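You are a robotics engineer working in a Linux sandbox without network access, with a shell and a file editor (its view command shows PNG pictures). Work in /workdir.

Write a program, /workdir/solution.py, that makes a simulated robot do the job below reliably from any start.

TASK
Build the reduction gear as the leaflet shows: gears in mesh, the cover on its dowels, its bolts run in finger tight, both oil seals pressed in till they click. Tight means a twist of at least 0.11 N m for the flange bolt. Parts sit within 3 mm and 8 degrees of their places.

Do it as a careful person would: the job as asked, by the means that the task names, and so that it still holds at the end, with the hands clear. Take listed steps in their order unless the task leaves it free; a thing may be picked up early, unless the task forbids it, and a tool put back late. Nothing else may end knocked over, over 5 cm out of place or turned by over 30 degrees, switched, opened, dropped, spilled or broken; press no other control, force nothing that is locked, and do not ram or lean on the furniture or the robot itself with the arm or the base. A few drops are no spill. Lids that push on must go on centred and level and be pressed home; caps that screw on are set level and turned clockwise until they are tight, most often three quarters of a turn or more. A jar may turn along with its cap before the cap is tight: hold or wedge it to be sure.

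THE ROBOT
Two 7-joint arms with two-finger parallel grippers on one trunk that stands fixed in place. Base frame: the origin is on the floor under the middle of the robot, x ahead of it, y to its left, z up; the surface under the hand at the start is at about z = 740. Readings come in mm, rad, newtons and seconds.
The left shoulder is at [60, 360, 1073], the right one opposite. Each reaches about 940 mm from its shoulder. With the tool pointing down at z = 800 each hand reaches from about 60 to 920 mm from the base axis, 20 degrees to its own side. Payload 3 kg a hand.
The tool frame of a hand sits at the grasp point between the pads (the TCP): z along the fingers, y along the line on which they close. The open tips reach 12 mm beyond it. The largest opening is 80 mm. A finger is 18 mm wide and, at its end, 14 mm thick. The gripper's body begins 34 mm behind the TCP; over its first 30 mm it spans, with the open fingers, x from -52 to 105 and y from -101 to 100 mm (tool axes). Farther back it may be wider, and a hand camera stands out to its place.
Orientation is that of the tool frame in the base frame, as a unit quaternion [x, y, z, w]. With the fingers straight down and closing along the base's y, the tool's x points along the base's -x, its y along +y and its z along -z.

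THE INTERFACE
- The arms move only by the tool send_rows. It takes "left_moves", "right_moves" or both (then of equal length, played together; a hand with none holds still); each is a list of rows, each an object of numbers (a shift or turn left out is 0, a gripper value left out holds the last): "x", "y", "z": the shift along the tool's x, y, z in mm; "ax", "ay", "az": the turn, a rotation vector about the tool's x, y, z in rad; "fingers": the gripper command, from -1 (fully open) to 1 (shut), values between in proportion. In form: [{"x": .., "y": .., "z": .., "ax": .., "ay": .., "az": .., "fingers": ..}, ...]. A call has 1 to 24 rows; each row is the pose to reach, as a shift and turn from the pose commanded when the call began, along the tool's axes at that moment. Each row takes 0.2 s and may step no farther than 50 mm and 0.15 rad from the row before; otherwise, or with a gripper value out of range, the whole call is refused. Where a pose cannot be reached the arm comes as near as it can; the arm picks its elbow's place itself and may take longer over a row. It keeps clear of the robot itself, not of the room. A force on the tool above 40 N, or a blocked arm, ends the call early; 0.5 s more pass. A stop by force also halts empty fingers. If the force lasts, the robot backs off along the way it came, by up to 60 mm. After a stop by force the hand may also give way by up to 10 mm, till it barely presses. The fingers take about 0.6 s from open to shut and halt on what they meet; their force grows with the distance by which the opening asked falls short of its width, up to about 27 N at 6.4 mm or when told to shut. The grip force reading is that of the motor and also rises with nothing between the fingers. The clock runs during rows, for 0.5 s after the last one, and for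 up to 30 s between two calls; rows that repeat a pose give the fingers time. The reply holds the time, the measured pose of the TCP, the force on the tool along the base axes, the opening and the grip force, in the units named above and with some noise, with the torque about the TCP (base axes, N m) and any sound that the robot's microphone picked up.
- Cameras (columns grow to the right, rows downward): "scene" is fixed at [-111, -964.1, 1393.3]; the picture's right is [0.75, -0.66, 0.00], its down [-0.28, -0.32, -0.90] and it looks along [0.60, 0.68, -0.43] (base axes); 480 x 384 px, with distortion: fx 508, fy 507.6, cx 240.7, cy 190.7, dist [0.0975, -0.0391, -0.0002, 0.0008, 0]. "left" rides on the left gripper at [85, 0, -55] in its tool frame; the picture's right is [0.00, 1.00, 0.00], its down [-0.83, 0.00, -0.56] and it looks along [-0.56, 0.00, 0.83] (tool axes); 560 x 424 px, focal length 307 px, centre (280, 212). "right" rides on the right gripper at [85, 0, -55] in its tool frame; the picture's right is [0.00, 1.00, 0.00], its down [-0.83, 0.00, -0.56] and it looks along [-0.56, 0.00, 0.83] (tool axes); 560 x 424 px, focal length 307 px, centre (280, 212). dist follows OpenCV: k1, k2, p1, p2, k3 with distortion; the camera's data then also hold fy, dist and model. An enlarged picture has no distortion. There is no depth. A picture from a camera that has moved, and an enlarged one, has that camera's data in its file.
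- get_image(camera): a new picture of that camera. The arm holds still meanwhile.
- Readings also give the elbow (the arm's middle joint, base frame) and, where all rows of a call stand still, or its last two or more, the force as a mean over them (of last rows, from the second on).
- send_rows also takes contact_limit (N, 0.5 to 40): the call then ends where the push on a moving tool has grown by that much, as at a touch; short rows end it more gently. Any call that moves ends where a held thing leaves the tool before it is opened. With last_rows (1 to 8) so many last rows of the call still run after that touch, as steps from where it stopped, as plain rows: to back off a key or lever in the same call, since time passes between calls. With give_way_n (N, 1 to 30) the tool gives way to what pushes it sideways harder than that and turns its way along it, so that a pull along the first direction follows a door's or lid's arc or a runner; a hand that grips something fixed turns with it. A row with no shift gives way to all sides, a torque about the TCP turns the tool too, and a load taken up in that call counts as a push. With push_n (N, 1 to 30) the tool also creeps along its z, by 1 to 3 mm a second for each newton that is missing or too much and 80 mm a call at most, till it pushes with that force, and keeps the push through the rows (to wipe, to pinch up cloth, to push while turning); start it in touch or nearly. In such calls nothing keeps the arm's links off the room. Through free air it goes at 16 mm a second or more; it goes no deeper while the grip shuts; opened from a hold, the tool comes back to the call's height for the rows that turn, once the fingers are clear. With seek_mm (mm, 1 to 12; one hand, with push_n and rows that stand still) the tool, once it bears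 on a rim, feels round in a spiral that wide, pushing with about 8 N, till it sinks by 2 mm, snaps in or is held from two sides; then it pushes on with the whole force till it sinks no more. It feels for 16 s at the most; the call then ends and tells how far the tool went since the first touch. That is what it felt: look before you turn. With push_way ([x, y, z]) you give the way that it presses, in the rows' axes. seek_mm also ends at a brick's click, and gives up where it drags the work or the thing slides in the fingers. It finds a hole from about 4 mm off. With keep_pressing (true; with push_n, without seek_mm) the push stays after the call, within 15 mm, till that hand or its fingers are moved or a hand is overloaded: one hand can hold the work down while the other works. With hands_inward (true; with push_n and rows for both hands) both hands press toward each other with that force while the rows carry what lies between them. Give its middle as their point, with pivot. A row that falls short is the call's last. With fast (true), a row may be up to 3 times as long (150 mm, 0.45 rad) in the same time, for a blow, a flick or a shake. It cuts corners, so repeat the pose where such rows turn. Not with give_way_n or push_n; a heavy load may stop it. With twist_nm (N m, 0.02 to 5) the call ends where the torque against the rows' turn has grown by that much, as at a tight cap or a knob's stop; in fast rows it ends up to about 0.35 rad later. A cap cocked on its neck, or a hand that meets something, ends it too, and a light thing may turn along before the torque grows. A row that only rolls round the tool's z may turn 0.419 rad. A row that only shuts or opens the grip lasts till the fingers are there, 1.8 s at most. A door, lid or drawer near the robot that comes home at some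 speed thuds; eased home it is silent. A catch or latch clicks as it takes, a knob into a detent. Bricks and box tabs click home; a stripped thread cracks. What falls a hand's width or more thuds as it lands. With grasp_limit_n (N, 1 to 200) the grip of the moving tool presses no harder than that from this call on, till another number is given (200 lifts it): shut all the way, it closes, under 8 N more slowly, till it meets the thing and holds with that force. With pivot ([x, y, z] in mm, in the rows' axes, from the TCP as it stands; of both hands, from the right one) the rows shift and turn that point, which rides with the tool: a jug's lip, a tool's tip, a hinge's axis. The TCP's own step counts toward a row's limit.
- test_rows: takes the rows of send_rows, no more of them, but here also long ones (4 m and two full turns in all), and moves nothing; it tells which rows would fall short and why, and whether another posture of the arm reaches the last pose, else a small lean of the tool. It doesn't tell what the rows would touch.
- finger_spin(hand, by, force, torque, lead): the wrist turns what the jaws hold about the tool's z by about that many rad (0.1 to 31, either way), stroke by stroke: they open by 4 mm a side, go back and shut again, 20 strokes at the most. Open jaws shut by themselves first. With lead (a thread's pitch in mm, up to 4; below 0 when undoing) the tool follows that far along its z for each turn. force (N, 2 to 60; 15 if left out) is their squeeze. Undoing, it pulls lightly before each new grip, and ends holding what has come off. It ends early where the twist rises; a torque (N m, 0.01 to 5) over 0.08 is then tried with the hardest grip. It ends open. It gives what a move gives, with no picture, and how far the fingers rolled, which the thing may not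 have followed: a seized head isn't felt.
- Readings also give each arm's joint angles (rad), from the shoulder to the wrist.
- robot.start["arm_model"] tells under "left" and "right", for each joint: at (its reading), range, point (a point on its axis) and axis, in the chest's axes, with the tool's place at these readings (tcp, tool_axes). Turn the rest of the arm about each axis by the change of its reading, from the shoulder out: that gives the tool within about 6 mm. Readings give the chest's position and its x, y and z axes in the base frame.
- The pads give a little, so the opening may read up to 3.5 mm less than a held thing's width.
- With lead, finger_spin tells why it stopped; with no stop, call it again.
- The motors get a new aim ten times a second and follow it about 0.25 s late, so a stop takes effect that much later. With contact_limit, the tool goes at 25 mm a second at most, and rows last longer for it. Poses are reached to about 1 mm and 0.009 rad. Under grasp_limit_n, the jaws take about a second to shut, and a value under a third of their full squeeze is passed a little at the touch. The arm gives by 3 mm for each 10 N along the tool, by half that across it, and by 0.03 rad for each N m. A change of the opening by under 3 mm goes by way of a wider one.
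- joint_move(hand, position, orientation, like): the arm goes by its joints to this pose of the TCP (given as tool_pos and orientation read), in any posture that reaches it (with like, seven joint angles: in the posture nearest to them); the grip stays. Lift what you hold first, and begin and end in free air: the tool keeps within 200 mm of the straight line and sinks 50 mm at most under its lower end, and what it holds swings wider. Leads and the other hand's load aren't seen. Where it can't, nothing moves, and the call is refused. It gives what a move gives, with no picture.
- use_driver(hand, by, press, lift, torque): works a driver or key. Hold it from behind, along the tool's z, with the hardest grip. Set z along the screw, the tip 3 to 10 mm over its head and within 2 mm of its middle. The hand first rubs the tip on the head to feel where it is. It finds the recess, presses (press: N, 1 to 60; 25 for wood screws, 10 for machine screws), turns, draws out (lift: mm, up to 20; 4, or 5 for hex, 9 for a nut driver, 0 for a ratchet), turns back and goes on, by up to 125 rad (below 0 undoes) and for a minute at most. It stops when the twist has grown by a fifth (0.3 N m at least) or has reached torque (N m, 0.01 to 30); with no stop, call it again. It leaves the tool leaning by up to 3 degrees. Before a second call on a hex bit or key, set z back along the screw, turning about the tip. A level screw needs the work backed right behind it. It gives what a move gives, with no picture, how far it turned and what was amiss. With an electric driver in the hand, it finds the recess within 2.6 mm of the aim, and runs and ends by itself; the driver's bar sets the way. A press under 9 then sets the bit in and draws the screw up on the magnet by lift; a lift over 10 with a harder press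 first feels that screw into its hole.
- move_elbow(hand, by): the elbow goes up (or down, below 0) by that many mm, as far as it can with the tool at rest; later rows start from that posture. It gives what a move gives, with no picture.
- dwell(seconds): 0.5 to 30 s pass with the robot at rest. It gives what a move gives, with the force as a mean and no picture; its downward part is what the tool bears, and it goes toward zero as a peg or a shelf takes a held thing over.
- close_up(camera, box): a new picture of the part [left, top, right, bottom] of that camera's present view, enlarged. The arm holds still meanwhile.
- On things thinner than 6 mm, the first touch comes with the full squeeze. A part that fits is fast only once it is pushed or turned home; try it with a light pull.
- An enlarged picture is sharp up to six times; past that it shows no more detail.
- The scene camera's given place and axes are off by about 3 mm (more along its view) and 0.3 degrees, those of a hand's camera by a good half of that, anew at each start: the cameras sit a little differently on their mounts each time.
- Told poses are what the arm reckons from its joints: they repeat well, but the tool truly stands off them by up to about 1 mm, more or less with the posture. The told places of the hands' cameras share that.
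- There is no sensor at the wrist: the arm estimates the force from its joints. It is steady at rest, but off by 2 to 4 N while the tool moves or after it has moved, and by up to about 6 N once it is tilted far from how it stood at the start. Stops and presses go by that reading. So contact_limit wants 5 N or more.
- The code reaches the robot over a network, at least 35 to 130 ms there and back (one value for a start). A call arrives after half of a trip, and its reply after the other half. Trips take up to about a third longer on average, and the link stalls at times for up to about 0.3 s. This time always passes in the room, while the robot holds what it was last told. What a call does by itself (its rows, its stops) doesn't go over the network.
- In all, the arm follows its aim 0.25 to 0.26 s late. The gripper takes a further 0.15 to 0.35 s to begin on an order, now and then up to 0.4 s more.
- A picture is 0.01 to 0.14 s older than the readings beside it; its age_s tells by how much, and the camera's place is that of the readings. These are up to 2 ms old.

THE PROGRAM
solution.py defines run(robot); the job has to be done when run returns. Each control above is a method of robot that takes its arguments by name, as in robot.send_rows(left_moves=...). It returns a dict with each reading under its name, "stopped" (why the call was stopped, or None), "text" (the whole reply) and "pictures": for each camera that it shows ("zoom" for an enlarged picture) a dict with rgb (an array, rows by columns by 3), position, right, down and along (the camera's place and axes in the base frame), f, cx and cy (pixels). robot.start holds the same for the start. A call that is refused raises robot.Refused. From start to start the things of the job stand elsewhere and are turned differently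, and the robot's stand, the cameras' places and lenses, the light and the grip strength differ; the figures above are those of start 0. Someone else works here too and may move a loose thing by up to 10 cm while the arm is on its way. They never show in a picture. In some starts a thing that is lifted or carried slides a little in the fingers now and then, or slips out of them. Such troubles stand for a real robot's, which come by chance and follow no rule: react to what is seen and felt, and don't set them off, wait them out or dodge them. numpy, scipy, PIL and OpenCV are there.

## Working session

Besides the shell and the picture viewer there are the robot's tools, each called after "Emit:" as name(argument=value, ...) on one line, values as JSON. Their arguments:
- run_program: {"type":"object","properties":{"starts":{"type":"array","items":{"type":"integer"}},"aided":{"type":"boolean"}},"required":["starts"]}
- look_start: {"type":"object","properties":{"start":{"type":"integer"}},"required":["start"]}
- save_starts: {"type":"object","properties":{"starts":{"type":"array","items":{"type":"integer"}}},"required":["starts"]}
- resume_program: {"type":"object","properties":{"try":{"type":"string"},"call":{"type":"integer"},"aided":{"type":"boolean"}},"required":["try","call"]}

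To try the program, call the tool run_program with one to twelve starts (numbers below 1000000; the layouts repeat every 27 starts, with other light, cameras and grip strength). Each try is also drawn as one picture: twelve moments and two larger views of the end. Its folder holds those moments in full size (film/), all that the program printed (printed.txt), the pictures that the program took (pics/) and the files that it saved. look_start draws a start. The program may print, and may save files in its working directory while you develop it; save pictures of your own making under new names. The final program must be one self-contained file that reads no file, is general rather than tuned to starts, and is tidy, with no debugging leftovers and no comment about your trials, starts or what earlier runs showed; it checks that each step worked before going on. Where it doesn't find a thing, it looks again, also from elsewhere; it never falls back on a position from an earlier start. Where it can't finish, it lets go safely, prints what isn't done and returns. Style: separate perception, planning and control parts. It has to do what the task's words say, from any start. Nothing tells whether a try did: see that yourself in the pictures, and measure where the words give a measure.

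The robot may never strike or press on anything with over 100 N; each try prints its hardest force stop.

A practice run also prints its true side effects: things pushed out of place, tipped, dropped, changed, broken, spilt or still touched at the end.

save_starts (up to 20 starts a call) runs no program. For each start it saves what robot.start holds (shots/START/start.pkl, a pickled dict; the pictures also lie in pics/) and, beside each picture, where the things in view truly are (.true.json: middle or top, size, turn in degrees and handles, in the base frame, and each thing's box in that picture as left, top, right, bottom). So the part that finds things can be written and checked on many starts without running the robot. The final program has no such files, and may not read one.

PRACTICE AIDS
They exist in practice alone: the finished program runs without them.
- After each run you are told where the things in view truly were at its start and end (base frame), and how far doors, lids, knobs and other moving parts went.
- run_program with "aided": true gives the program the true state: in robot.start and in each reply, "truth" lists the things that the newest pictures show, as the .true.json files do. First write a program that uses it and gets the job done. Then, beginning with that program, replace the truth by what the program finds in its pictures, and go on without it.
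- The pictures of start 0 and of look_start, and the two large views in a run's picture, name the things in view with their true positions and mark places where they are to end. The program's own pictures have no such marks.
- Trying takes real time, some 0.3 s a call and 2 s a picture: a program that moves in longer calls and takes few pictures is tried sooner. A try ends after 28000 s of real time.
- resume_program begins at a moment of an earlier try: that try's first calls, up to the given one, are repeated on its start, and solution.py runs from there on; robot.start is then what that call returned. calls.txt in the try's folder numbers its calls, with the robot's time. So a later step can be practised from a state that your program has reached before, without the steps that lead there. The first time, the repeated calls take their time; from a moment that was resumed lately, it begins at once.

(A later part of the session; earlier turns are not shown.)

```bash
cd /workdir; cat src/f_plan.py
```

```text
# ======================================================================================
# Planning
# ======================================================================================

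LEFT, RIGHT = 1.0, -1.0
OPEN = 80.0
FINGERS_DOWN = np.diag([-1.0, 1.0, -1.0])
SHOULDER = np.array([60.0, 360.0, 1073.0])
UPPER_ARM, FOREARM, FOREARM_KINK_RAD = 326.6, 392.8, 0.21
WRIST_BACK, WRIST_ASIDE = 207.0, 88.0
EASY_REACH, FULL_REACH = 695.0, 714.0
BODY_BOXES = (((-22, -101, -100), (22, 101, -34)), ((-52, -20, -95), (-22, 20, -55)),
              ((62, -24, -80), (105, 24, -36)), ((22, -14, -105), (80, 14, -68)))
WRIST_RADIUS = 52.0
FLAT_ALLOWANCE = 4.0
TRAVEL_CLEARANCE = 14.0


def attitude(azimuth, lean):
    """The tool's rotation with its camera toward the azimuth, and the fingers leaning that way."""
    return about_z(azimuth - 180) @ turn((0, np.radians(lean), 0)) @ FINGERS_DOWN


def azimuth_of(tool, sign):
    """The azimuth as the wrist of that side (1 left, -1 right) is wound up for it."""
    return 60 * sign + wrap(heading(tool[:3, 1]) + 90 - 60 * sign)


def lean_of(tool):
    return float(np.degrees(np.arctan2(tool[2, 0], -tool[2, 2])))


def aimed_at(point, distance, azimuth, lean):
    """The tool pose whose camera has the point in the middle of its picture."""
    rotation = attitude(azimuth, lean)
    return pose(point - rotation @ (CAMERA_MOUNT[:3, 3] + distance * CAMERA_MOUNT[:3, 2]), rotation)


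def resting_pose(sign):
    return pose((620, 410 * sign, TABLE + 200), attitude(15 * sign, 5))


def bearing_from_shoulder(point, sign):
    return heading(point - SHOULDER * (1, sign, 1))


def wrist_place(tool, sign):
    """Where the wrist has to be for that pose, seen from the shoulder."""
    flange = tool[:3, 3] - WRIST_BACK * tool[:3, 2] - SHOULDER * (1, sign, 1)
    return flange - WRIST_ASIDE * unit(flange - (flange @ tool[:3, 2]) * tool[:3, 2])


def stretch(tool, sign):
    return float(np.linalg.norm(wrist_place(tool, sign)))


def wrist_bend(tool, sign):
    """How far the hand is bent away from the forearm's line; below 0 where it is bent backward."""
    wrist = wrist_place(tool, sign)
    length = np.linalg.norm(wrist)
    at_wrist = np.arccos(np.clip((FOREARM ** 2 + length ** 2 - UPPER_ARM ** 2) / (2 * FOREARM * length), -1, 1))
    aside = unit(np.cross(UP, wrist))
    forearm = turn(aside * (at_wrist + FOREARM_KINK_RAD)) @ unit(wrist)
    down, across = tool[:3, 2] @ np.cross(aside, forearm), abs(tool[:3, 2] @ aside)
    bend = np.degrees(np.arccos(np.clip(tool[:3, 2] @ forearm, -1, 1)))
    return float(bend if down > -0.5 * across else -bend)


def within_reach(tool, sign, reach=EASY_REACH + 10):
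    """The pose, drawn toward the shoulder as far as the arm needs."""
    while stretch(tool, sign) > reach:
        tool = shifted(tool, -0.5 * level(bearing_from_shoulder(tool[:3, 3], sign)))
    return tool


def box_skin(low, high, step):
    axes = [np.linspace(a, b, int((b - a) / step) + 2) for a, b in zip(low, high)]
    points = np.stack(np.meshgrid(*axes), axis=-1).reshape(-1, 3)
    return points[((points == low) | (points == high))[:, :2].any(axis=1) | (points[:, 2] == high[2])]


@lru_cache(maxsize=None)
def hand_points(gap):
    fingers = [box_skin(*box, 3.5) for box in finger_boxes(gap)]
    wrist = [ring_edge((0, 0), WRIST_RADIUS, -back)[::12, :3] for back in range(110, 260, 12)]
    return np.vstack(fingers + [box_skin(*box, 6.0) for box in BODY_BOXES] + wrist)


@dataclass(eq=False)
class Thing:
    """A part or a piece of furniture, where it is believed to be. A stray one is not known to
    stand where it was laid out: it may rest on anything, at any tilt. misses holds the poses of
    the tool in which it could not be taken."""
    kind: object
    frame: np.ndarray
    rack: object = None
    stray: bool = False
    misses: list = field(default_factory=list)

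    @property
    def foot(self):
        return self.frame[:3, 3]

    @property
    def middle(self):
        return apply(self.frame, self.kind.middle)

    def room(self):
        """The blocks that it takes up, and their frame."""
        if not lies(self.frame):
            return self.kind.blocks, self.frame
        run, rise = np.hypot(*self.frame[:2, 2]), self.frame[2, 2]
        blocks = [Block((run * (high - low) / 2, wide * radius), 0, tall * radius + max(rise * low, rise * high), (run * (low + high) / 2, 0))
                  for radius, low, high in self.kind.sections for wide, tall in ((1.0, 0.5), (0.6, 1.0))]
        return blocks, upright(self.foot, heading(self.frame[:3, 2]))

    def doubt(self, tool):
        """The cost of trying again much as in a miss."""
        return sum(60 * np.exp(-np.sum((turn_of(step[:3, :3]) / 0.4) ** 2 + (step[:3, 3] / 4) ** 2))
                   for step in (inverse(miss) @ tool for miss in self.misses))


class Scene:
    """All that stands on the table, as room to keep out of. The heights of the table and of the
    furniture are known well, so they may count as lower by an allowance."""

    def __init__(self, things):
        self.blocks = [(block, frame, inverse(frame), isinstance(thing.kind, Furniture))
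                       for thing in things for blocks, frame in [thing.room()] for block in blocks]
        self.corners = np.reshape([apply(frame, corners_of(*block.bounds)) for block, frame, *_ in self.blocks], (-1, 8, 3))
        self.low, self.high = self.corners.min(axis=1), self.corners.max(axis=1)

    def clearance(self, points, enough, allowance=FLAT_ALLOWANCE, table=True):
        """The least distance of the points from anything, up to enough."""
        low, high = points.min(axis=0) - enough, points.max(axis=0) + enough
        least = min(enough, points[:, 2].min() - TABLE + allowance) if table else enough
        for index in np.flatnonzero((self.high > low).all(axis=1) & (self.low < high)[:, :2].all(axis=1)):
            block, _, to_block, flat = self.blocks[index]
            near = points[points[:, 2] < self.high[index, 2] + least] + flat * allowance * UP
            least = block.distance(apply(to_block, near)).min(initial=least)
        return float(least)

    def tops(self, places):
        """The places, each at the height of the table or of what stands there."""
        points = np.array(places, float) * (1, 1, 0) + TABLE * UP
        for (block, _, to_block, _), top in zip(self.blocks, self.high[:, 2]):
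            points[(block.outside(apply(to_block, points)[:, :2]) < 0) & (points[:, 2] < top), 2] = top
        return points

    def raised(self, tool, points, clearance):
        """The pose, lifted till the points, which ride with it, are that clear of everything."""
        while self.clearance(apply(tool, points), clearance) < clearance:
            tool = shifted(tool, 4 * UP)
        return tool

    def strain(self, tool, gap, sign):
        """How awkward the pose is for the arm and how tight for the hand; infinite if it won't do."""
        reach = stretch(tool, sign)
        swivel = sign * (azimuth_of(tool, sign) - bearing_from_shoulder(tool[:3, 3], sign))
        if reach > FULL_REACH or not -32 < swivel < 205 or tool[2, 2] > -0.5:
            return np.inf
        points, bend = apply(tool, hand_points(gap)), wrist_bend(tool, sign)
        room = self.clearance(points, 7.0) if bend > -27 else 0.0
        if room < 1.0 or (room < FLAT_ALLOWANCE and self.clearance(points, 1.0, allowance=1.5) < 1.0):
            return np.inf
        across = max(-sign * tool[1, 3], 0)
        return ((7 - room) ** 2 + (max(reach - EASY_REACH, 0) / 4) ** 2 + (min(bend - 5, 0) / 4) ** 2
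                + ((swivel - 15) / 45) ** 2 + (across / 50) ** 2)

    def route(self, start, goal, points, sign, floor):
        """Poses that lead up from start, over all that is in the way, and down to goal. On the way
        the points, which ride with the tool, stay above the height floor."""
        ends = np.array([(*tool[:2, 3], azimuth_of(tool, sign), lean_of(tool)) for tool in (start, goal)])
        count = int(np.abs((ends[1] - ends[0]) / (12, 12, 6, 6)).max()) + 2
        way = [pose((x, y, 0), attitude(azimuth, lean)) for x, y, azimuth, lean in np.linspace(*ends, count)]
        height = max(start[2, 3], goal[2, 3], floor - apply(way[0], points)[:, 2].min())
        for tool in way:
            height = self.raised(shifted(tool, height * UP), points[::2], TRAVEL_CLEARANCE)[2, 3]
        legs = int(np.abs(ends[1, 2:] - ends[0, 2:]).max() / 45) + 1
        tops = [start, *(way[leg * count // legs] for leg in range(1, legs)), goal]
        return [within_reach(shifted(tool, (height - tool[2, 3]) * UP), sign, FULL_REACH) for tool in tops] + [goal]


@dataclass(frozen=True)
class Grip:
    """How the fingers hold a part, told as if it stood upright: their lean, the height of their
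    lowest point over its foot, how far ahead of the TCP its axis is, and its width there. Flats or
    teeth ask for azimuths of phase plus a multiple of pitch, counted from the part's yaw. They
    come to the part wider than it by spare; to let go they open by slack, with the part higher than
    usual by early."""
    lean: float
    height: float
    ahead: float
    width: float
    phase: float = 0.0
    pitch: float = 6.0
    spare: float = 9.0
    slack: float = 4.0
    early: float = 0.0
    roll: float = 0.0

    @property
    def along(self):
        """The height of the TCP over the part's foot."""
        return self.height + tip_reach(self.lean)

    @property
    def centre(self):
        """The point of the part's axis that lies between the pads."""
        return self.along * UP

    @property
    def opening(self):
        return float(min(self.width + self.spare, OPEN))

    @property
    def loose(self):
        return float(self.width + self.slack)

    def tool(self, frame, azimuth):
        local = pose(self.along * UP - self.ahead * level(azimuth), attitude(azimuth, self.lean))
        return pose(frame[:3, 3], swing(UP, frame[:3, 2])) @ local

    def azimuths(self, frame):
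        """A lying part can be taken only from its upper side, or aside of that by roll."""
        if lies(frame):
            return wrap(heading(frame[:3, 2]) + 180 * (self.lean < 0) + span(self.roll, 11))
        return wrap(yaw_of(frame) + self.phase + np.arange(0, 359.9, self.pitch))


class EndGrip(Grip):
    """A grip on the two ends of a lying part; its height counts from the part's axis."""

    @property
    def centre(self):
        return self.width / 2 * UP

    def tool(self, frame, azimuth):
        axis, side = frame[:3, 2], unit(np.cross(frame[:3, 2], UP))
        across = pose(apply(frame, self.centre), np.array([side, axis, np.cross(side, axis)]).T)
        return across @ super().tool(np.eye(4), azimuth)

    def azimuths(self, frame):
        return 0, 180


def tip_reach(lean):
    """How far below the TCP the lowest corner of the fingertips is at that lean."""
    return 12 * np.cos(np.radians(lean)) + 9 * abs(np.sin(np.radians(lean)))


def fingertips(lean, height, gap, short=0.0):
    """A touch of the fingertips' lowest edge at that height on a part, that far short of its axis."""
    return Grip(lean, height, 12 * np.sin(np.radians(lean)) - 9 * np.cos(np.radians(lean)) + short, gap)


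def face_height(shape):
    """The height of the face on which the fingertips can press."""
    return shape.solids[0].bounds[1, 2] if shape is GEAR else shape.height


def side_grip(lean, at, width, sink, **options):
    """A grip across a lying part, at that distance from its foot, with the lowest corner of the
    fingertips below its axis by sink."""
    side, slant = np.sign(lean), abs(abs(lean) - 90)
    along = at - 4 * side * np.sin(np.radians(slant))
    return Grip(lean, along - tip_reach(lean), side * (tip_reach(slant) - sink), width, **options)


@dataclass
class Move:
    """A way to bring a part to the pose target: the arm, the grip and the tool's pose to pick it.
    A detour ends on the table. A shove has no grip, and starts with the shut fingers at pick:
    beside the part, or on top of it if it is a drag."""
    strain: float
    part: Thing
    sign: float
    grip: Grip
    pick: np.ndarray
    target: np.ndarray
    detour: bool = False
    drag: bool = False


def ways_to_pick(scene, parts, grip, sign, limit):
    """Each way to take one of the parts with that grip: its strain, the part, the azimuth and the tool's pose."""
    tools = [(part, azimuth, grip.tool(part.frame, azimuth)) for part in parts for azimuth in grip.azimuths(part.frame)]
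    ways = [(scene.strain(tool, grip.opening, sign) + part.doubt(tool), part, azimuth, tool) for part, azimuth, tool in tools]
    return [way for way in ways if way[0] < limit]


def plan_move(things, parts, foot, yaws, grips, signs, limit):
    """The least awkward way to stand one of the parts at foot, or None. yaws holds the yaws that
    it may have there and the cost of each, or is None where any will do; limit is for the pick."""
    here, circle, best = Scene(things), span(180, 4), None
    for (rank, grip), sign in product(enumerate(grips), signs):
        if best is not None and best.strain < 3 * rank + 4:
            break
        picks = ways_to_pick(here, parts, grip, sign, limit)
        end = upright(foot + grip.early * UP, 0 if yaws is None else yaws[0][0])
        there = Scene([thing for thing in things if [thing] != parts] + [Thing(parts[0].kind, end)])
        strains = [min(there.strain(grip.tool(end, azimuth), grip.loose + 2, sign), 1e4) for azimuth in circle if picks]
        for strain, part, azimuth, tool in picks:
            free = yaws is None or lies(part.frame)
            places, costs = (circle, 0.0) if free else (wrap(azimuth + yaws[0] - yaw_of(part.frame)), yaws[1])
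            totals = strain + np.interp(places, circle, strains) + costs + 3 * rank
            if totals.min() < (200 if best is None else best.strain):
                target = grip.tool(end, places[totals.argmin()]) @ inverse(tool) @ part.frame
                best = Move(totals.min(), part, sign, grip, tool, target)
    return best


def free_stops(things, part, twists):
    """Poses in which the part could rest on the table, well clear of all else; the nearest first."""
    scene, shape = Scene([thing for thing in things if thing is not part]), part.kind
    places = [np.array([x, y, TABLE]) for x in range(610, 836, 45) for y in range(-405, 406, 45)]
    for place, twist in product(sorted(places, key=lambda place: apart(place, part.foot)), twists):
        stop = shape.resting(place, upright(place, twist) @ part.frame)
        if scene.clearance(apply(stop, shape.skin), 24, table=False) == 24:
            yield stop


def plan_detour(things, part, grips, serves, signs):
    """A move of the part to a place on the table, or None; serves tells whether it is of use there."""
    others, here = [thing for thing in things if thing is not part], Scene(things)
    picks = [(strain + cost, sign, grip, tool) for (cost, grip), sign in product(grips, signs)
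             for strain, _, _, tool in ways_to_pick(here, [part], grip, sign, 120)]
    picks = sorted(picks, key=lambda pick: pick[0])[:20]
    twists = sorted(span(180, 20)[1:] if lies(part.frame) else span(50, 25), key=abs)
    for stop in islice(free_stops(things, part, twists), len(picks) and 30 * len(twists)):
        there, change = Scene(others + [Thing(part.kind, stop)]), stop @ inverse(part.frame)
        moves = [Move(strain + there.strain(change @ tool, grip.loose + 2, sign), part, sign, grip, tool, stop, True)
                 for strain, sign, grip, tool in picks if strain < picks[0][0] + 20]
        best = min(moves, key=lambda move: move.strain)
        if best.strain < picks[0][0] + 50 and serves(others, Thing(part.kind, stop)):
            return best
    return None


def plan_shove(things, part, grips, signs):
    """A level push that gets the part to where one of the grips has room, or None. A ring that
    stands on its rim is pushed so high that it tips over."""
    shape, others = part.kind, [thing for thing in things if thing is not part]
    here, around, own = Scene(things), Scene(others), Scene([part])
    core = apply(part.frame, shape.middle + 0.9 * (shape.skin - shape.middle))[::3]
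    on_rim = lies(part.frame) and not shape.slim
    floor = part.middle[2] if on_rim else apply(part.frame, shape.skin)[:, 2].min()
    room = min(around.clearance(core, 2, table=False), 2) - 0.5

    def starts(angle, sign):
        for quarter, lean, aside, rise in product(range(4), (5, 20, 35), (0, -7, 7), (2, 5, 9)):
            tips = Grip(lean, floor + rise - part.middle[2], 12 * np.sin(np.radians(lean)), 0)
            tool = tips.tool(pose(part.middle + aside * level(angle + 90)), angle + 90 * quarter)
            while (gap := own.clearance(apply(tool, hand_points(0)), 4, table=False)) < 3.9:
                tool = shifted(tool, -max(4 - gap, 1) * level(angle))
            yield here.strain(tool, 0, sign) + part.doubt(tool) + abs(aside) + rise, sign, tool

    def serves(moved):
        there = Scene(others + [moved])
        return any(ways_to_pick(there, [moved], grip, sign, 50) for cost, grip in grips if cost < 10 for sign in (LEFT, RIGHT))

    fallback = None
    for length, angle in product((16, 32, 48, 64), heading(part.frame[:3, 2]) + np.arange(0, 360, 30)):
        steps = [share * length * level(angle) for share in (0.25, 0.5, 0.75, 1)]
        moved = Thing(shape, shifted(part.frame, steps[-1]))
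        if not 570 < moved.middle[0] < max(part.middle[0], 850) or any(around.clearance(core + step, 2, table=False) < room for step in steps):
            continue
        useful = serves(moved)
        if useful or fallback is None or length <= 32:
            ways = sorted((start for sign in signs for start in starts(angle, sign) if start[0] < 90), key=lambda start: start[0])
            moves = (Move(strain, part, sign, None, tool, moved.frame) for strain, sign, tool in ways
                     if all(around.strain(shifted(tool, step + 4 * level(angle)), 0, sign) < 90 for step in steps))
            move = next(moves, None)
            if move and useful:
                return move
            fallback = move or fallback
    return fallback


def plan_drag(things, part, signs):
    """A pull with the fingertips on a ring that stands too far off to be gripped, or None."""
    shape, around, moves = part.kind, Scene([thing for thing in things if thing is not part]), []
    if lies(part.frame) or shape not in (GEAR, BEARING, SEAL, SLEEVE):
        return None
    for sign, lean, share in product(signs, range(30, 56, 5), (0, 0.3, 0.55, 0.8)):
        away = bearing_from_shoulder(part.foot, sign)
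        tool = fingertips(lean, face_height(shape), 0, share * shape.radius).tool(part.frame, away)
        if not EASY_REACH - 40 < stretch(tool, sign) < FULL_REACH:
            continue
        for length, veer in product((45, 30, 18), (0, 35, -35)):
            pull = -length * level(away + veer)
            if around.clearance(apply(part.frame, shape.skin) + pull, 3, table=False) == 3:
                strain = max(around.strain(shifted(tool, by), 0, sign) for by in (0, pull))
                strain += part.doubt(tool) + 30 * share + abs(veer) / 5 + 45 - length
                moves.append(Move(strain, part, sign, None, tool, shifted(part.frame, pull), drag=True))
    return min((move for move in moves if move.strain < 150), key=lambda move: move.strain, default=None)


def mesh_error(mate, shape, foot, yaws):
    """How far, in degrees of a tooth's pitch of 360, a wheel at foot is out of mesh with its mate."""
    toward = heading(mate.foot - foot)
    return wrap(TEETH[shape] * (toward - yaws) + TEETH[mate.kind] * (toward + 180 - yaw_of(mate.frame)) - 180)


def plan_stance(things, feet, grips, gap, sweep=(0.0,)):
    """The least awkward arm, grip and azimuth for work on a fitted part, or None. The hand must
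    have room with the part's foot at each of the feet, and turned by each angle of the sweep."""
    scene, circle, best, least = Scene(things), span(180, 5)[1:], None, np.inf
    for (rank, grip), sign in product(enumerate(grips), (LEFT, RIGHT)):
        strains = np.max([[scene.strain(grip.tool(pose(foot), azimuth), gap, sign) for azimuth in circle]
                          for foot in feet], axis=0)
        worst = np.max([np.roll(strains, -round(angle / 5)) for angle in sweep], axis=0) + 3 * rank
        if worst.min() < least:
            best, least = (sign, grip, circle[worst.argmin()]), worst.min()
    return best


# ======================================================================================
# Planning: the leaflet
# ======================================================================================

@dataclass
class Seat:
    """A part's place in the gear, and how it gets there. The heights are those of the part's foot
    over the base's face: where it comes to rest, where the hand lets go, and where it first meets
    its seat. guide names the fitted part that leads it there, and mate the one whose teeth it meets."""
    name: str
    shape: Shape
    at: tuple
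    home: float
    release: float
    entry: float
    guide: str = None
    mate: str = None


FLOOR = -POCKET_DEPTH
LONG_TOP, SHORT_TOP = FLOOR + OUTPUT_SHAFT.height, FLOOR + SHORT_PINION.height
BOLT_TIGHT, BOLT_PITCH = -6.0, 1.25
SEATS = [
    *[Seat(f"lower {axis} bearing", BEARING, AXES[axis], FLOOR, -3, 0) for axis in ("middle", "output", "input")],
    *[Seat(f"{hole} dowel", DOWEL, at, -14, -10, 0) for hole, at in DOWEL_HOLES.items()],
    Seat("middle shaft", SHORT_PINION, AXES["middle"], FLOOR, -4, 5, "lower middle bearing"),
    Seat("output shaft", OUTPUT_SHAFT, AXES["output"], FLOOR, -4, 5, "lower output bearing"),
    Seat("lower gear", GEAR, AXES["output"], 7.5, 14.5, LONG_TOP, "output shaft", "middle shaft"),
    Seat("upper gear", GEAR, AXES["middle"], 22.5, 25.5, SHORT_TOP, "middle shaft"),
    Seat("sleeve", SLEEVE, AXES["output"], 22.5, 37.5, LONG_TOP, "output shaft"),
    Seat("input shaft", LONG_PINION, AXES["input"], FLOOR, -4, 7, "lower input bearing", "upper gear"),
    Seat("upper middle bearing", BEARING, AXES["middle"], 37.5, 41.5, SHORT_TOP, "middle shaft"),
    *[Seat(f"upper {axis} bearing", BEARING, AXES[axis], 37.5, 47.5, LONG_TOP, f"{axis} shaft") for axis in ("output", "input")],
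    Seat("cover", COVER, AXES["middle"], 0, 1, LONG_TOP),
    *[Seat(f"{hole} bolt", BOLT, at, 0, 0.5, 52, "cover") for hole, at in BOLT_HOLES.items()],
    *[Seat(f"{axis} seal", SEAL, AXES[axis], 56.5, 61.5, LONG_TOP, f"{axis} shaft") for axis in ("output", "input")],
]
NEEDED = Counter(seat.shape for seat in SEATS)

GRIPS = {
    BEARING: [Grip(lean, 4, 0, 32) for lean in (15, 22)],
    DOWEL: [Grip(lean, 14, -2, 8) for lean in (18, 26)],
    SHORT_PINION: [Grip(lean, 41, -2, 12) for lean in (16, 24)],
    OUTPUT_SHAFT: [Grip(lean, 62, 0, 12) for lean in (16, 24)],
    LONG_PINION: [Grip(lean, 62, 0, 12) for lean in (16, 24)],
    GEAR: [Grip(lean, 2, ahead, 55.3, 90 + 180 / GEAR_TEETH, 360 / GEAR_TEETH)
           for lean, ahead in ((22, 0), (32, 4), (38, 5), (44, 5))],
    SLEEVE: [Grip(lean, height, 0, 17.8) for lean, height in ((20, 4), (30, 4), (20, 7), (28, 7))],
    COVER: [Grip(lean, height, 0, 28) for lean, height in ((20, 57), (26, 57), (20, 60), (26, 62))],
    BOLT: [Grip(lean, 61.5, 0, 13, 90, 60) for lean in (10, 20, 28)],
    SEAL: [Grip(lean, 4, 0, 26) for lean in (15, 25)],
}
# For a lying part: where along it the fingers may take it, with its width there.
SIDE_HOLDS = {
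    DOWEL: ((14, 8), (21, 8), (7, 8)),
    SHORT_PINION: ((48.5, 12),),
    OUTPUT_SHAFT: ((36, 12), (55, 12), (76, 12)),
    LONG_PINION: ((54, 12), (76, 12), (16, 16.2)),
    SLEEVE: ((7.5, 17.8),),
    BOLT: ((42, 7.4), (26, 7.4), (10, 7.4)),
}
# Grips so aslant from the side of a lying part's head that the hand can tip it upright.
RAISING_GRIPS = {
    DOWEL: [side_grip(-40, 21, 8, 4.2, early=5)],
    SHORT_PINION: [side_grip(-51, 48.5, 12, 4.5, spare=13)],
    OUTPUT_SHAFT: [side_grip(-42, 74, 12, 5)],
    LONG_PINION: [side_grip(-47, 74, 12, 5.5)],
    SLEEVE: [side_grip(-40, 7.5, 17.8, 7, early=10)],
    BOLT: [side_grip(-40, 43, 7.4, 6, spare=19, slack=15, early=36)],
}


def grips_to_shift(part):
    """The grips that will do to put the part elsewhere on the table, each with a cost."""
    shape = part.kind
    if lies(part.frame):
        sides = [(3 + 2 * rank + cost + 2 * (9 - spare) + roll / 3, side_grip(lean, at, width, sink, spare=spare, roll=roll))
                 for rank, (at, width) in enumerate(SIDE_HOLDS.get(shape, ())) for sink, cost in ((4, 0), (1.5, 18))
                 for lean in (-86, 94, -76, 104, -65, 115, -52, 128) for spare, roll in ((9, 0), (5, 0), (7, 22))]
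        ends = [(cost + abs(ahead) + 2 * (9 - spare), EndGrip(lean, -sink, ahead + 9 * np.sin(np.radians(lean)), shape.height, spare=spare))
                for sink, cost in ((3.5, 0), (1, 14)) for lean in (5, 20, 35) for ahead in (0, 6, -6) for spare in (9, 5)]
        return sides + (ends if shape.slim and shape.height + 9 <= OPEN else [])
    plain = GRIPS[shape]
    others = [replace(plain[0], lean=lean, height=plain[0].height + rise, spare=spare)
              for rise, spare, lean in product((0, 2), (9, 5), (5, 20, 35, 50, -15))]
    return [(rank / 2, grip) for rank, grip in enumerate(plain + others)]


def seat_yaws(seat, base, fitted):
    """The yaws that the part may have in its seat, with the cost of each; None if any will do."""
    if seat.shape is COVER:
        return np.array([yaw_of(base)]), np.zeros(1)
    if seat.shape is not GEAR and seat.mate is None:
        return None
    yaws = np.arange(0, 360, 0.25)
    costs = np.zeros(len(yaws))
    if seat.shape is GEAR:
        guide = fitted[seat.guide]
        costs += (wrap(yaws - yaw_of(guide.frame) - HEX_CORNER[guide.kind], 60) / 0.8) ** 2
    if seat.mate is not None:
        costs += (mesh_error(fitted[seat.mate], seat.shape, apply(base, (*seat.at, 0)), yaws) / 10) ** 2
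    return yaws[costs < 30], costs[costs < 30]


def plan_step(things, loose, parts, foot, yaws, signs=(LEFT, RIGHT)):
    """The next move toward having one of the parts at foot, or None: straight there if that can be
    done, else to a handier place first. Failing that, a loose thing in the way is put aside, or
    the part is dragged nearer or pushed into the open."""
    def direct(things, parts, signs=(LEFT, RIGHT), limit=None):
        if lies(parts[0].frame):
            return plan_move(things, parts, foot, yaws, RAISING_GRIPS.get(parts[0].kind, ()), signs, limit or 22)
        return plan_move(things, parts, foot, yaws, GRIPS[parts[0].kind], signs, limit or 60)

    def handy(others, stop):
        return direct(others + [stop], [stop], limit=16) is not None

    def out_of_the_way(others, stop):
        return min(apart(stop.foot, part.foot) for part in parts) > 200 and direct(others + [stop], parts) is not None

    move = direct(things, parts, signs)
    for part in parts:
        move = move or plan_detour(things, part, grips_to_shift(part), handy, signs)
    move = move or direct(things, parts, signs, 120)
    if move is None and parts[0].stray:
        move = plan_detour(things, parts[0], grips_to_shift(parts[0]), lambda _, stop: apart(stop.foot, parts[0].foot) > 40, signs)
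    for other in loose:
        near = other not in parts and any(apart(other.foot, part.foot) < 200 for part in parts)
        if move is None and near and direct([thing for thing in things if thing is not other], parts):
            move = plan_detour(things, other, grips_to_shift(other), out_of_the_way, signs)
    return move or plan_drag(things, parts[0], signs) or plan_shove(things, parts[0], grips_to_shift(parts[0]), signs)
```

```bash
cd /workdir; cat src/g_control.py; sed -n 1,330p src/h_job.py
```

```text
# ======================================================================================
# Control
# ======================================================================================

ROW_KEYS = ("x", "y", "z", "ax", "ay", "az")
ROWS_A_CALL = 24
ROW_TURN_RAD = 0.13
TOUCH_N = 6.0
FULL_GRIP_N = 200.0
OUT_OF_REACH = "out of reach"
PLAIN_POSTURE = [0.0, 0.3, 0.0, 2.1, 0.0, 0.7, -2.6]


class Trouble(Exception):
    """Something did not go as planned."""


@dataclass
class Load:
    """A part between the fingers: its pose in the tool's frame, and the opening that holds it."""
    shape: Shape
    held: np.ndarray
    grip: Grip
    gap: float

    @property
    def points(self):
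        return apply(self.held, self.shape.skin)


class Hand:
    """One arm with its gripper and its camera. tool is where the hand reads that it is, and aim
    is the pose from which the next rows are counted. Both are told as the camera's data tell
    them, which stand off the arm's own readings by offset. base is the pose of the housing's base
    as this hand sees it, and sounds collects all that is heard."""

    def __init__(self, robot, sign, sounds):
        self.robot, self.sign, self.sounds = robot, sign, sounds
        self.side = "left" if sign == LEFT else "right"
        self.correction, self.offset = np.eye(4), np.zeros(3)
        self.base, self.load = None, None
        self.read(robot.start)

    def call(self, control, **arguments):
        try:
            reply = getattr(self.robot, control)(**arguments)
        except self.robot.Refused as refusal:
            raise Trouble(f"{control} was refused: {refusal}") from refusal
        for line in reply["text"].splitlines():
            if line.startswith("heard"):
                self.sounds += re.findall("[a-z]+", line)[1:]
        return reply

    def read(self, reply, aim=None, share=1.0):
        """Takes in a reply. The joints stick a little, so that share of what the tool fell short
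        of its aim is made up for in the next move."""
        rotation = Rotation.from_quat(reply[f"{self.side}_orientation"]).as_matrix()
        self.tool = pose(reply[f"{self.side}_tool_pos"] + self.offset, rotation)
        self.joints = reply[f"{self.side}_joint angles"]
        self.gap = float(reply[f"{self.side}_finger_gap"])
        if aim is None or np.linalg.norm(turn_of(aim[:3, :3] @ rotation.T)) > 0.012:
            aim = self.tool
        self.aim = shifted(aim, share * (self.tool[:3, 3] - aim[:3, 3]))
        if self.load is not None and self.gap < self.load.gap - 3:
            lost, self.load = self.load, None
            raise Trouble(f"the {lost.shape.name} slipped out of the fingers")

    @property
    def place(self):
        return self.tool[:3, 3]

    @property
    def winding(self):
        """How far the upper arm or the forearm has rolled from the plain posture; 1 is far."""
        return max(abs(self.joints[2]) / 1.4, abs(self.joints[4]) / 2.3)

    def rows_through(self, goals, step):
        """Poses that lead through the goals in straight lines."""
        rows, last = [], self.aim
        for goal in goals:
            shift, twist = goal[:3, 3] - last[:3, 3], turn_of(goal[:3, :3] @ last[:3, :3].T)
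            count = int(max(np.linalg.norm(shift) / step, np.linalg.norm(twist) / ROW_TURN_RAD)) + 1
            for share in np.arange(1, count + 1) / count:
                rows.append(pose(last[:3, 3] + share * shift, turn(share * twist) @ last[:3, :3]))
            last = goal
        return rows

    def send(self, frames, gap=None, **options):
        steps = [inverse(self.aim) @ frame for frame in frames]
        rows = [dict(zip(ROW_KEYS, map(float, [*step[:3, 3], *turn_of(step[:3, :3])]))) for step in steps]
        if gap is not None:
            rows = [dict(row, fingers=float(1 - gap / 40)) for row in rows]
        return self.call("send_rows", **{f"{self.side}_moves": rows}, **options)

    def move(self, *goals, step=40.0, rest=1, gap=None, **options):
        """Goes through the goals; returns why it was stopped, or None."""
        frames = self.rows_through(goals, step) + [goals[-1]] * rest
        for first in range(0, len(frames), ROWS_A_CALL):
            chunk = frames[first:first + ROWS_A_CALL]
            reply = self.send(chunk, gap, **options)
            stopped = reply["stopped"] or (OUT_OF_REACH if OUT_OF_REACH in reply["text"] else None)
            self.read(reply, chunk[-1], 1.0 if stopped else 0.6)
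            if stopped:
                return stopped
        return None

    def nudge(self, by, **options):
        return self.move(shifted(self.aim, by), **options)

    def lower(self, goal, stages=(0.0,), limit=TOUCH_N):
        """Feels its way down to the pose by way of those heights over it; returns how high it stays."""
        for height in stages:
            if self.move(shifted(goal, height * UP), contact_limit=limit, step=5):
                break
        return self.place[2] - goal[2, 3]

    def reaches(self, goal, within, limit=TOUCH_N):
        """Whether it gets down to the pose. The force is read poorly, so a first touch may be none."""
        return any(self.lower(goal, limit=limit) < within for _ in range(2))

    def push_down(self, force, pull=None):
        """Presses down with that force, and then perhaps draws the fingertips along."""
        way = self.aim[:3, :3].T @ -UP
        rows = [] if pull is None else self.rows_through([shifted(self.aim, pull)], 4)
        self.read(self.send([self.aim] * 8 + rows, push_n=force, push_way=way.tolist()))

    def swing_to(self, goal):
        """Goes to the pose by the joints, and arrives in the plain posture."""
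        self.read(self.call("joint_move", hand=self.side, position=(goal[:3, 3] - self.offset).tolist(),
                            orientation=Rotation.from_matrix(goal[:3, :3]).as_quat().tolist(), like=PLAIN_POSTURE))

    def set_gap(self, gap, force=FULL_GRIP_N):
        self.load = None
        self.read(self.send([self.aim], gap, grasp_limit_n=force), self.aim, 0.0)

    def look(self, points=None):
        """Takes a picture, enlarged to the points if there are any."""
        if points is None:
            picture = self.call("get_image", camera=self.side)["pictures"][self.side]
        else:
            box = picture_box(self.tool @ CAMERA_MOUNT @ self.correction, points)
            picture = self.call("close_up", camera=self.side, box=box)["pictures"]["zoom"]
        view = View(picture, self.correction, self.gap)
        drift = view.tool[:3, 3] - self.place
        self.tool, self.aim, self.offset = view.tool, shifted(self.aim, drift), self.offset + drift
        return view


# ======================================================================================
# The job
# ======================================================================================

HOVER = 25.0
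SOFT_GRIP_N, BOLT_GRIP_N = 8.0, 25.0
PRESS_N, DRAG_N = 10.0, 7.0
BOLT_GAP = 19.0
SEATED_WITHIN = 2.8
SEARCH_OFFSETS = (0, -60, 60)
MOVES_A_PART = 14


class Memory:
    """A view, and the known things as they were when it was taken."""

    def __init__(self, view, things):
        self.view, self.things = view, [replace(thing) for thing in things]

    def excused(self, things, view):
        """The things that are bound to show as changes in a later view."""
        def missing(thing, others):
            return not any(other.kind is thing.kind and apart(other.foot, thing.foot) < 6 for other in others)

        new = [thing for thing in things if missing(thing, self.things)]
        aside = apart(view.eye, self.view.eye) > 10
        built_on = [mount for mount in things if mount.kind is MOUNT and any(apart(part.foot, mount.foot) < 85 for part in new)]
        return (new + built_on + [thing for thing in things if aside and isinstance(thing.kind, Shape)]
                + [thing for thing in self.things if thing.rack and missing(thing, things)])


class Bench:
    """The two hands, and what they know of the things on the table."""

    def __init__(self, robot):
        self.sounds = []
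        self.hands = {sign: Hand(robot, sign, self.sounds) for sign in (LEFT, RIGHT)}
        self.things, self.fitted, self.memories = [], {}, {}
        self.base, self.active = None, None

    def loose(self, *shapes):
        return [thing for thing in self.things if thing.kind in shapes and thing not in self.fitted.values()]

    def lacks(self, shape):
        return sum(thing.kind is shape for thing in self.things) < NEEDED[shape]

    def knows(self, part):
        return any(thing.kind is part.kind and apart(thing.middle, part.middle) < 0.8 * part.kind.radius
                   for thing in self.things)

    # ---- getting about

    def travel(self, hand, goal, gap=None):
        """Goes over everything to the goal, or to where the hand is just clear above it."""
        if hand.winding > 1:
            self.straighten(hand)
        stopped = self.follow_route(hand, goal, gap)
        if stopped == OUT_OF_REACH:
            self.straighten(hand)
            stopped = self.follow_route(hand, goal, gap)
        if stopped:
            raise Trouble(f"the {hand.side} hand was stopped on its way")

    def follow_route(self, hand, goal, gap):
        """The loose cover is tall and may have been moved, so near it the hand comes down by feel."""
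        scene, points = Scene(self.things), hand_points(round(max(hand.gap, gap or 0)))
        if hand.load is not None:
            points = np.vstack([points, hand.load.points])
        goal = scene.raised(goal, points if gap is None else hand_points(round(gap)), 8)
        goal = within_reach(goal, hand.sign, FULL_REACH)
        wary = any(apart(cover.foot, end) < 290 for cover in self.loose(COVER) for end in (hand.place, goal[:3, 3])
                   if end[2] < TABLE + 95)
        far = hand.load is None and apart(hand.place, goal[:3, 3]) > 90
        way = scene.route(hand.tool, goal, points, hand.sign, TABLE + (105 if far else 85 if wary else 25))
        step = 45 if hand.load is None else 30
        if wary and goal[2, 3] < TABLE + 95:
            return hand.move(*way[:-1], gap=gap, step=step) or hand.move(goal, contact_limit=10)
        return hand.move(*way, gap=gap, step=step)

    def straighten(self, hand):
        """Unwinds the arm, whose joints creep against each other as it goes to and fro."""
        hang = 0 if hand.load is None else hand.load.shape.height
        hand.nudge(max(TABLE + 190 + hang - hand.place[2], 0) * UP)
        hand.swing_to(shifted(resting_pose(hand.sign), hang * UP))

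    def park(self, hand):
        if apart(hand.place, resting_pose(hand.sign)[:3, 3]) > 20 or hand.place[2] < TABLE + 150:
            self.travel(hand, resting_pose(hand.sign))

    def call_on(self, sign):
        """The hand of that side, in a plain posture and with the other one out of its way."""
        self.park(self.hands[-sign])
        self.active = self.hands[sign]
        if self.active.winding > 0.65:
            self.straighten(self.active)
        return self.active

    def face(self, hand, point, distance, swivel):
        """Brings the camera to that distance from the point, with a lean that suits the arm."""
        azimuth = bearing_from_shoulder(point, hand.sign) + swivel * hand.sign
        lean = np.clip((apart(point, SHOULDER * (1, hand.sign, 1)) - 520) / 8, 8, 36) * np.cos(np.radians(swivel))
        self.travel(hand, within_reach(aimed_at(point, distance, azimuth, lean), hand.sign), OPEN)

    # ---- looking round

    def sweep(self, hand, aside=0):
        views = []
        for x, y, lean in ((630, 370, 27), (850, 370, 42), (850, 110, 42), (630, 110, 27)):
            point = np.array([x - 0.4 * aside, (y + aside) * hand.sign, TABLE])
            self.travel(hand, aimed_at(point, 305, 0, lean), OPEN)
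            views.append(hand.look())
        return views

    def overview(self, hand, aside=0):
        self.face(hand, hand.base[:3, 3], 250, abs(aside) + aside / 3)
        return hand.look()

    def calibrate(self, hand, aside):
        """Sweeps the hand's side of the table and finds the base. Returns the views, or None."""
        views, close = self.sweep(hand, aside), []
        base = find_base(views)
        if base is None:
            return None
        for azimuth, lean, distance, y in ((-40, 34, 190, 0), (0, 30, 240, -85), (0, 15, 240, 85), (45, 15, 195, 0), (110, 5, 200, 25)):
            middle = base[:3, 3] + (0, (y + 0.3 * aside) * hand.sign, 0)
            self.travel(hand, within_reach(aimed_at(middle, distance, azimuth * hand.sign, lean), hand.sign))
            close.append(hand.look(box_points(BASE, base, 8)))
        found = calibrate(close, base)
        if found is None:
            return None
        hand.correction, hand.base = found
        for view in views:
            view.camera = view.told @ hand.correction
        return views + [self.overview(hand)]

    def survey(self):
        """Finds the base, the leaflet and all the parts."""
        seen = {}
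        for hand in self.hands.values():
            hand.move(pose((540, 330 * hand.sign, TABLE + 270), attitude(90 * hand.sign, 10)))
        for sign in self.hands:
            hand = self.call_on(sign)
            seen[sign] = self.calibrate(hand, 0) or self.calibrate(hand, -50)
            if seen[sign] is None:
                raise Trouble(f"the {hand.side} camera does not make out the base")
        views = seen[LEFT] + seen[RIGHT]
        self.base = upright(np.mean([hand.base[:3, 3] for hand in self.hands.values()], axis=0), yaw_of(hand.base))
        self.things = [Thing(MOUNT, self.base), Thing(FIXTURE, self.base @ pose((0, -5, -BASE_HEIGHT)))]
        leaflet = find_leaflet(views, self.base)
        if leaflet is None:
            leaflet = find_leaflet(self.sweep(self.call_on(LEFT), -50), self.base)
        if leaflet is not None:
            self.things.append(Thing(LEAFLET, leaflet))
        self.take_stock(views, stray=False)
        self.memories = {sign: [Memory(view, self.things) for view in own] for sign, own in seen.items()}
        for shape in NEEDED:
            while self.lacks(shape):
                self.search(shape, RIGHT)

    def take_stock(self, views, stray=True):
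        """Brings the places of the racks, and of the parts that stand on the table, up to date."""
        for rack, frame in find_racks(views).items():
            known = next((thing for thing in self.things if thing.kind is rack), None)
            if known is None:
                parts = [Thing(shape, frame @ pose((0, y, RACK_FLOOR)), rack) for shape, y in rack.slots]
                self.things += [Thing(rack, frame)] + [part for part in parts if self.lacks(part.kind) and not self.knows(part)]
            elif apart(known.foot, frame[:3, 3]) > 8 and any(view.covers(frame[:3, 3], rack.blocks[0].half[1]) for view in views):
                change = frame @ inverse(known.frame)
                for thing in self.things:
                    if rack in (thing.kind, thing.rack):
                        thing.frame = change @ thing.frame
        found = [Thing(shape, fit.frame, stray=stray) for shape in (BEARING, GEAR, SEAL, SLEEVE) for fit in spot(views, shape)]
        cover = None if "cover" in self.fitted else find_cover(views)
        if cover is not None:
            found.append(Thing(COVER, cover, stray=stray))
        for part in self.loose(BEARING, GEAR, SEAL, SLEEVE, COVER):
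            still_there = any(other.kind is part.kind and apart(other.foot, part.foot) < 5 for other in found)
            in_plain_sight = part.foot[2] < TABLE + 3 and any(view.covers(part.foot, part.kind.radius + 8) for view in views)
            if not still_there and (in_plain_sight or (part.kind is COVER and cover is not None)):
                self.things.remove(part)
        self.things += [part for part in found if not self.knows(part)]

    def credit(self, part):
        """A measure of how well the part could rest in a pose: touching something, and sunk into
        nothing, unless it stands in a rack or in one of its seats."""
        scene = Scene([thing for thing in self.things if thing is not part])
        holes = [apply(self.base, (*seat.at, 0)) for seat in SEATS if seat.shape is part.kind]
        holes += [apply(rack.frame, (0, y, 0)) for rack in self.things if rack.kind in RACKS for _, y in rack.kind.slots]

        def measure(frame):
            gap = scene.clearance(apply(frame, part.kind.skin), 8, 0)
            in_a_hole = tilt_of(frame) < 15 and any(apart(frame[:3, 3], hole) < 6 for hole in holes)
            if part.kind is COVER and lies(frame):
                return 0.0
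            return 1 - 0.5 * ramp(gap if in_a_hole else abs(gap), 4, 8)

        return measure

    def examine(self, hand, part):
        """Looks at a stray part from two sides and corrects its pose; returns whether it is there."""
        shape, views = part.kind, []
        for swivel in (0, 75):
            self.face(hand, part.middle, 140 + shape.size, swivel)
            views.append(hand.look(part.middle + corners_of(-np.ones(3), np.ones(3)) * (shape.size + 14)))
        fit = fit_stray(views, shape, part.frame, self.credit(part))
        floor = Scene([thing for thing in self.things if thing is not part]).tops([apply(fit.frame, shape.middle)])[0, 2]
        frame = settle(views, shape, fit.frame, floor)
        part.frame = match_flats(views[0], shape, frame) if shape is GEAR and not lies(frame) else frame
        return fit.score > 0.38 + 0.03 * len(part.misses)

    def guess_falls(self, hand, views, shape):
        """Where the views suggest that a part has fallen, the likeliest first."""
        grid = np.stack(np.meshgrid(np.arange(535, 1000, 2.0), np.arange(-600, 600, 2.0), 0), axis=-1).reshape(-1, 3)
        behind = Scene([thing for thing in self.things if thing.kind is LEAFLET]).tops(grid)[:, 2] > TABLE + 20
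        places, fits = Scene(self.things).tops(grid[~behind]) + min(shape.radius, shape.height / 2) * UP, []
        for view, memory in zip(views, self.memories[hand.sign]):
            fits += find_fallen(view, memory.view, Scene(memory.excused(self.things, view)).corners, shape, places)
        return [Thing(shape, fit.frame, stray=True) for fit in sorted(fits, key=lambda fit: -fit.score)]

    def search(self, shape, first):
        """Looks over the table anew, from ever other places till no part of that shape is lacking."""
        for aside, sign in product(SEARCH_OFFSETS, (first, -first)):
            hand = self.call_on(sign)
            views = self.sweep(hand, aside) + [self.overview(hand, aside)]
            self.take_stock(views)
            strays = [part for part in self.loose(shape) if part.stray and sign * part.foot[1] > -100]
            self.things = [thing for thing in self.things if thing not in strays]
            tried = []
            for part in strays + self.guess_falls(hand, views, shape):
                untried = len(tried) < len(strays) + 4 and all(apart(part.middle, place) > 15 for place in tried)
                if untried and self.lacks(shape) and not self.knows(part):
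                    tried.append(part.middle)
                    if self.examine(hand, part) and not self.knows(part):
                        self.things.append(part)
            if not self.lacks(shape):
                return
        raise Trouble(f"a {shape.name} is nowhere to be seen")

    # ---- taking and leaving

    def inspect(self, hand, move):
        """Has a close look at the part, and corrects its pose."""
        part, rotation = move.part, move.pick[:3, :3]
        if part.stray:
            if not self.examine(hand, part):
                self.things.remove(part)
                raise Trouble(f"the {part.kind.name} is gone")
            return
        eye = part.foot + (part.kind.height + 120 + 2 * max(part.kind.radius - 30, 0)) * UP
        self.travel(hand, pose(eye - rotation @ CAMERA_MOUNT[:3, 3], rotation), OPEN)
        view = hand.look(box_points(part.kind, part.frame, 9))
        fit = fit_standing(view, part.kind, part.frame)
        if fit.score < 0.45:
            part.stray = True
            raise Trouble(f"the {part.kind.name} is not where it was")
        part.frame = match_flats(view, part.kind, levelled(fit.frame))

    def pick(self, hand, move):
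        part, grip, tool = move.part, move.grip, move.pick
        way_out = UP * (part.kind.radius + 8) if lies(part.frame) else part.frame[:3, 2] * (part.kind.height - grip.height + 3)
        self.travel(hand, shifted(tool, way_out), grip.opening)
        part.misses.append(tool)
        if not (hand.reaches(shifted(tool, 4 * unit(way_out)), 1.5, 8) and hand.reaches(tool, 1.8, 8)):
            raise Trouble(f"the fingers met something beside the {part.kind.name}")
        held = inverse(hand.tool) @ part.frame
        hand.set_gap(0, SOFT_GRIP_N if part.kind is SEAL else FULL_GRIP_N)
        if not -4.5 < hand.gap - grip.width < 2:
            part.stray = True
            raise Trouble(f"the fingers did not close on the {part.kind.name}")
        self.things.remove(part)
        hand.load = Load(part.kind, shifted(held, (0, -apply(held, grip.centre)[1], 0)), grip, hand.gap)
        hand.nudge((32 if part.rack else 12) * UP, step=12)

    def shove(self, hand, move):
        """Pushes or drags the part along with the shut fingers."""
        part, start, push = move.part, move.pick, move.target[:3, 3] - move.part.foot
        self.travel(hand, shifted(start, HOVER * UP), 0)
        part.misses.append(start)
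        part.stray = True
        high = hand.lower(start, (5, -3 if move.drag else 0), limit=8)
        if move.drag:
            hand.push_down(DRAG_N, push)
            part.frame = move.target
        elif high < 2:
            hand.move(shifted(start, push + 4 * unit(push)), contact_limit=8, step=5)
            part.frame = shifted(part.frame, unit(push) * max(apart(hand.place, start[:3, 3]) - 4, 0))
            hand.nudge(-3 * unit(push))
        hand.nudge(HOVER * UP, step=12)

    def let_go(self, hand, least_rise=0.0):
        shape, grip = hand.load.shape, hand.load.grip
        rise = shape.radius + 12 if lies(hand.tool @ hand.load.held) else shape.height - grip.height + 12
        hand.set_gap(grip.loose)
        hand.nudge(max(rise, least_rise) * UP, step=15)

    def set_down(self, hand, tool):
        """Leaves the held part on the table, with the tool at that pose."""
        shape = hand.load.shape
        self.travel(hand, shifted(tool, HOVER * UP))
        hand.lower(tool, (4, -0.5))
        frame = hand.tool @ hand.load.held
        place = np.array([*apply(frame, shape.middle)[:2], TABLE])
        self.things.append(Thing(shape, shape.resting(place, frame), stray=shape.slim))
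        self.let_go(hand)

    def put_aside(self, hand):
        """Leaves the held part at the nearest place on the table that has room for the hand."""
        load, scene = hand.load, Scene(self.things)
        stops = free_stops(self.things, Thing(load.shape, hand.tool @ load.held), (0, 30, -30))
        tools = (scene.raised(stop @ inverse(load.held), hand_points(round(load.grip.loose)), 2) for stop in stops)
        tool = next((tool for tool in tools if scene.strain(tool, load.grip.loose, hand.sign) < 60), None)
        if tool is not None:
            self.set_down(hand, tool)

    def free_hand(self, hand):
        """Gets the hand empty and clear of things."""
        for _ in range(3):
            if hand.load is None:
                hand.set_gap(min(max(hand.gap, 12) + 8, OPEN))
                hand.nudge(40 * UP, step=15)
                return
            with suppress(Trouble):
                self.put_aside(hand)
        raise Trouble(f"the {hand.side} hand finds no room to put its part down")


class Job(Bench):
    """Fits the parts, one seat after the other."""
```

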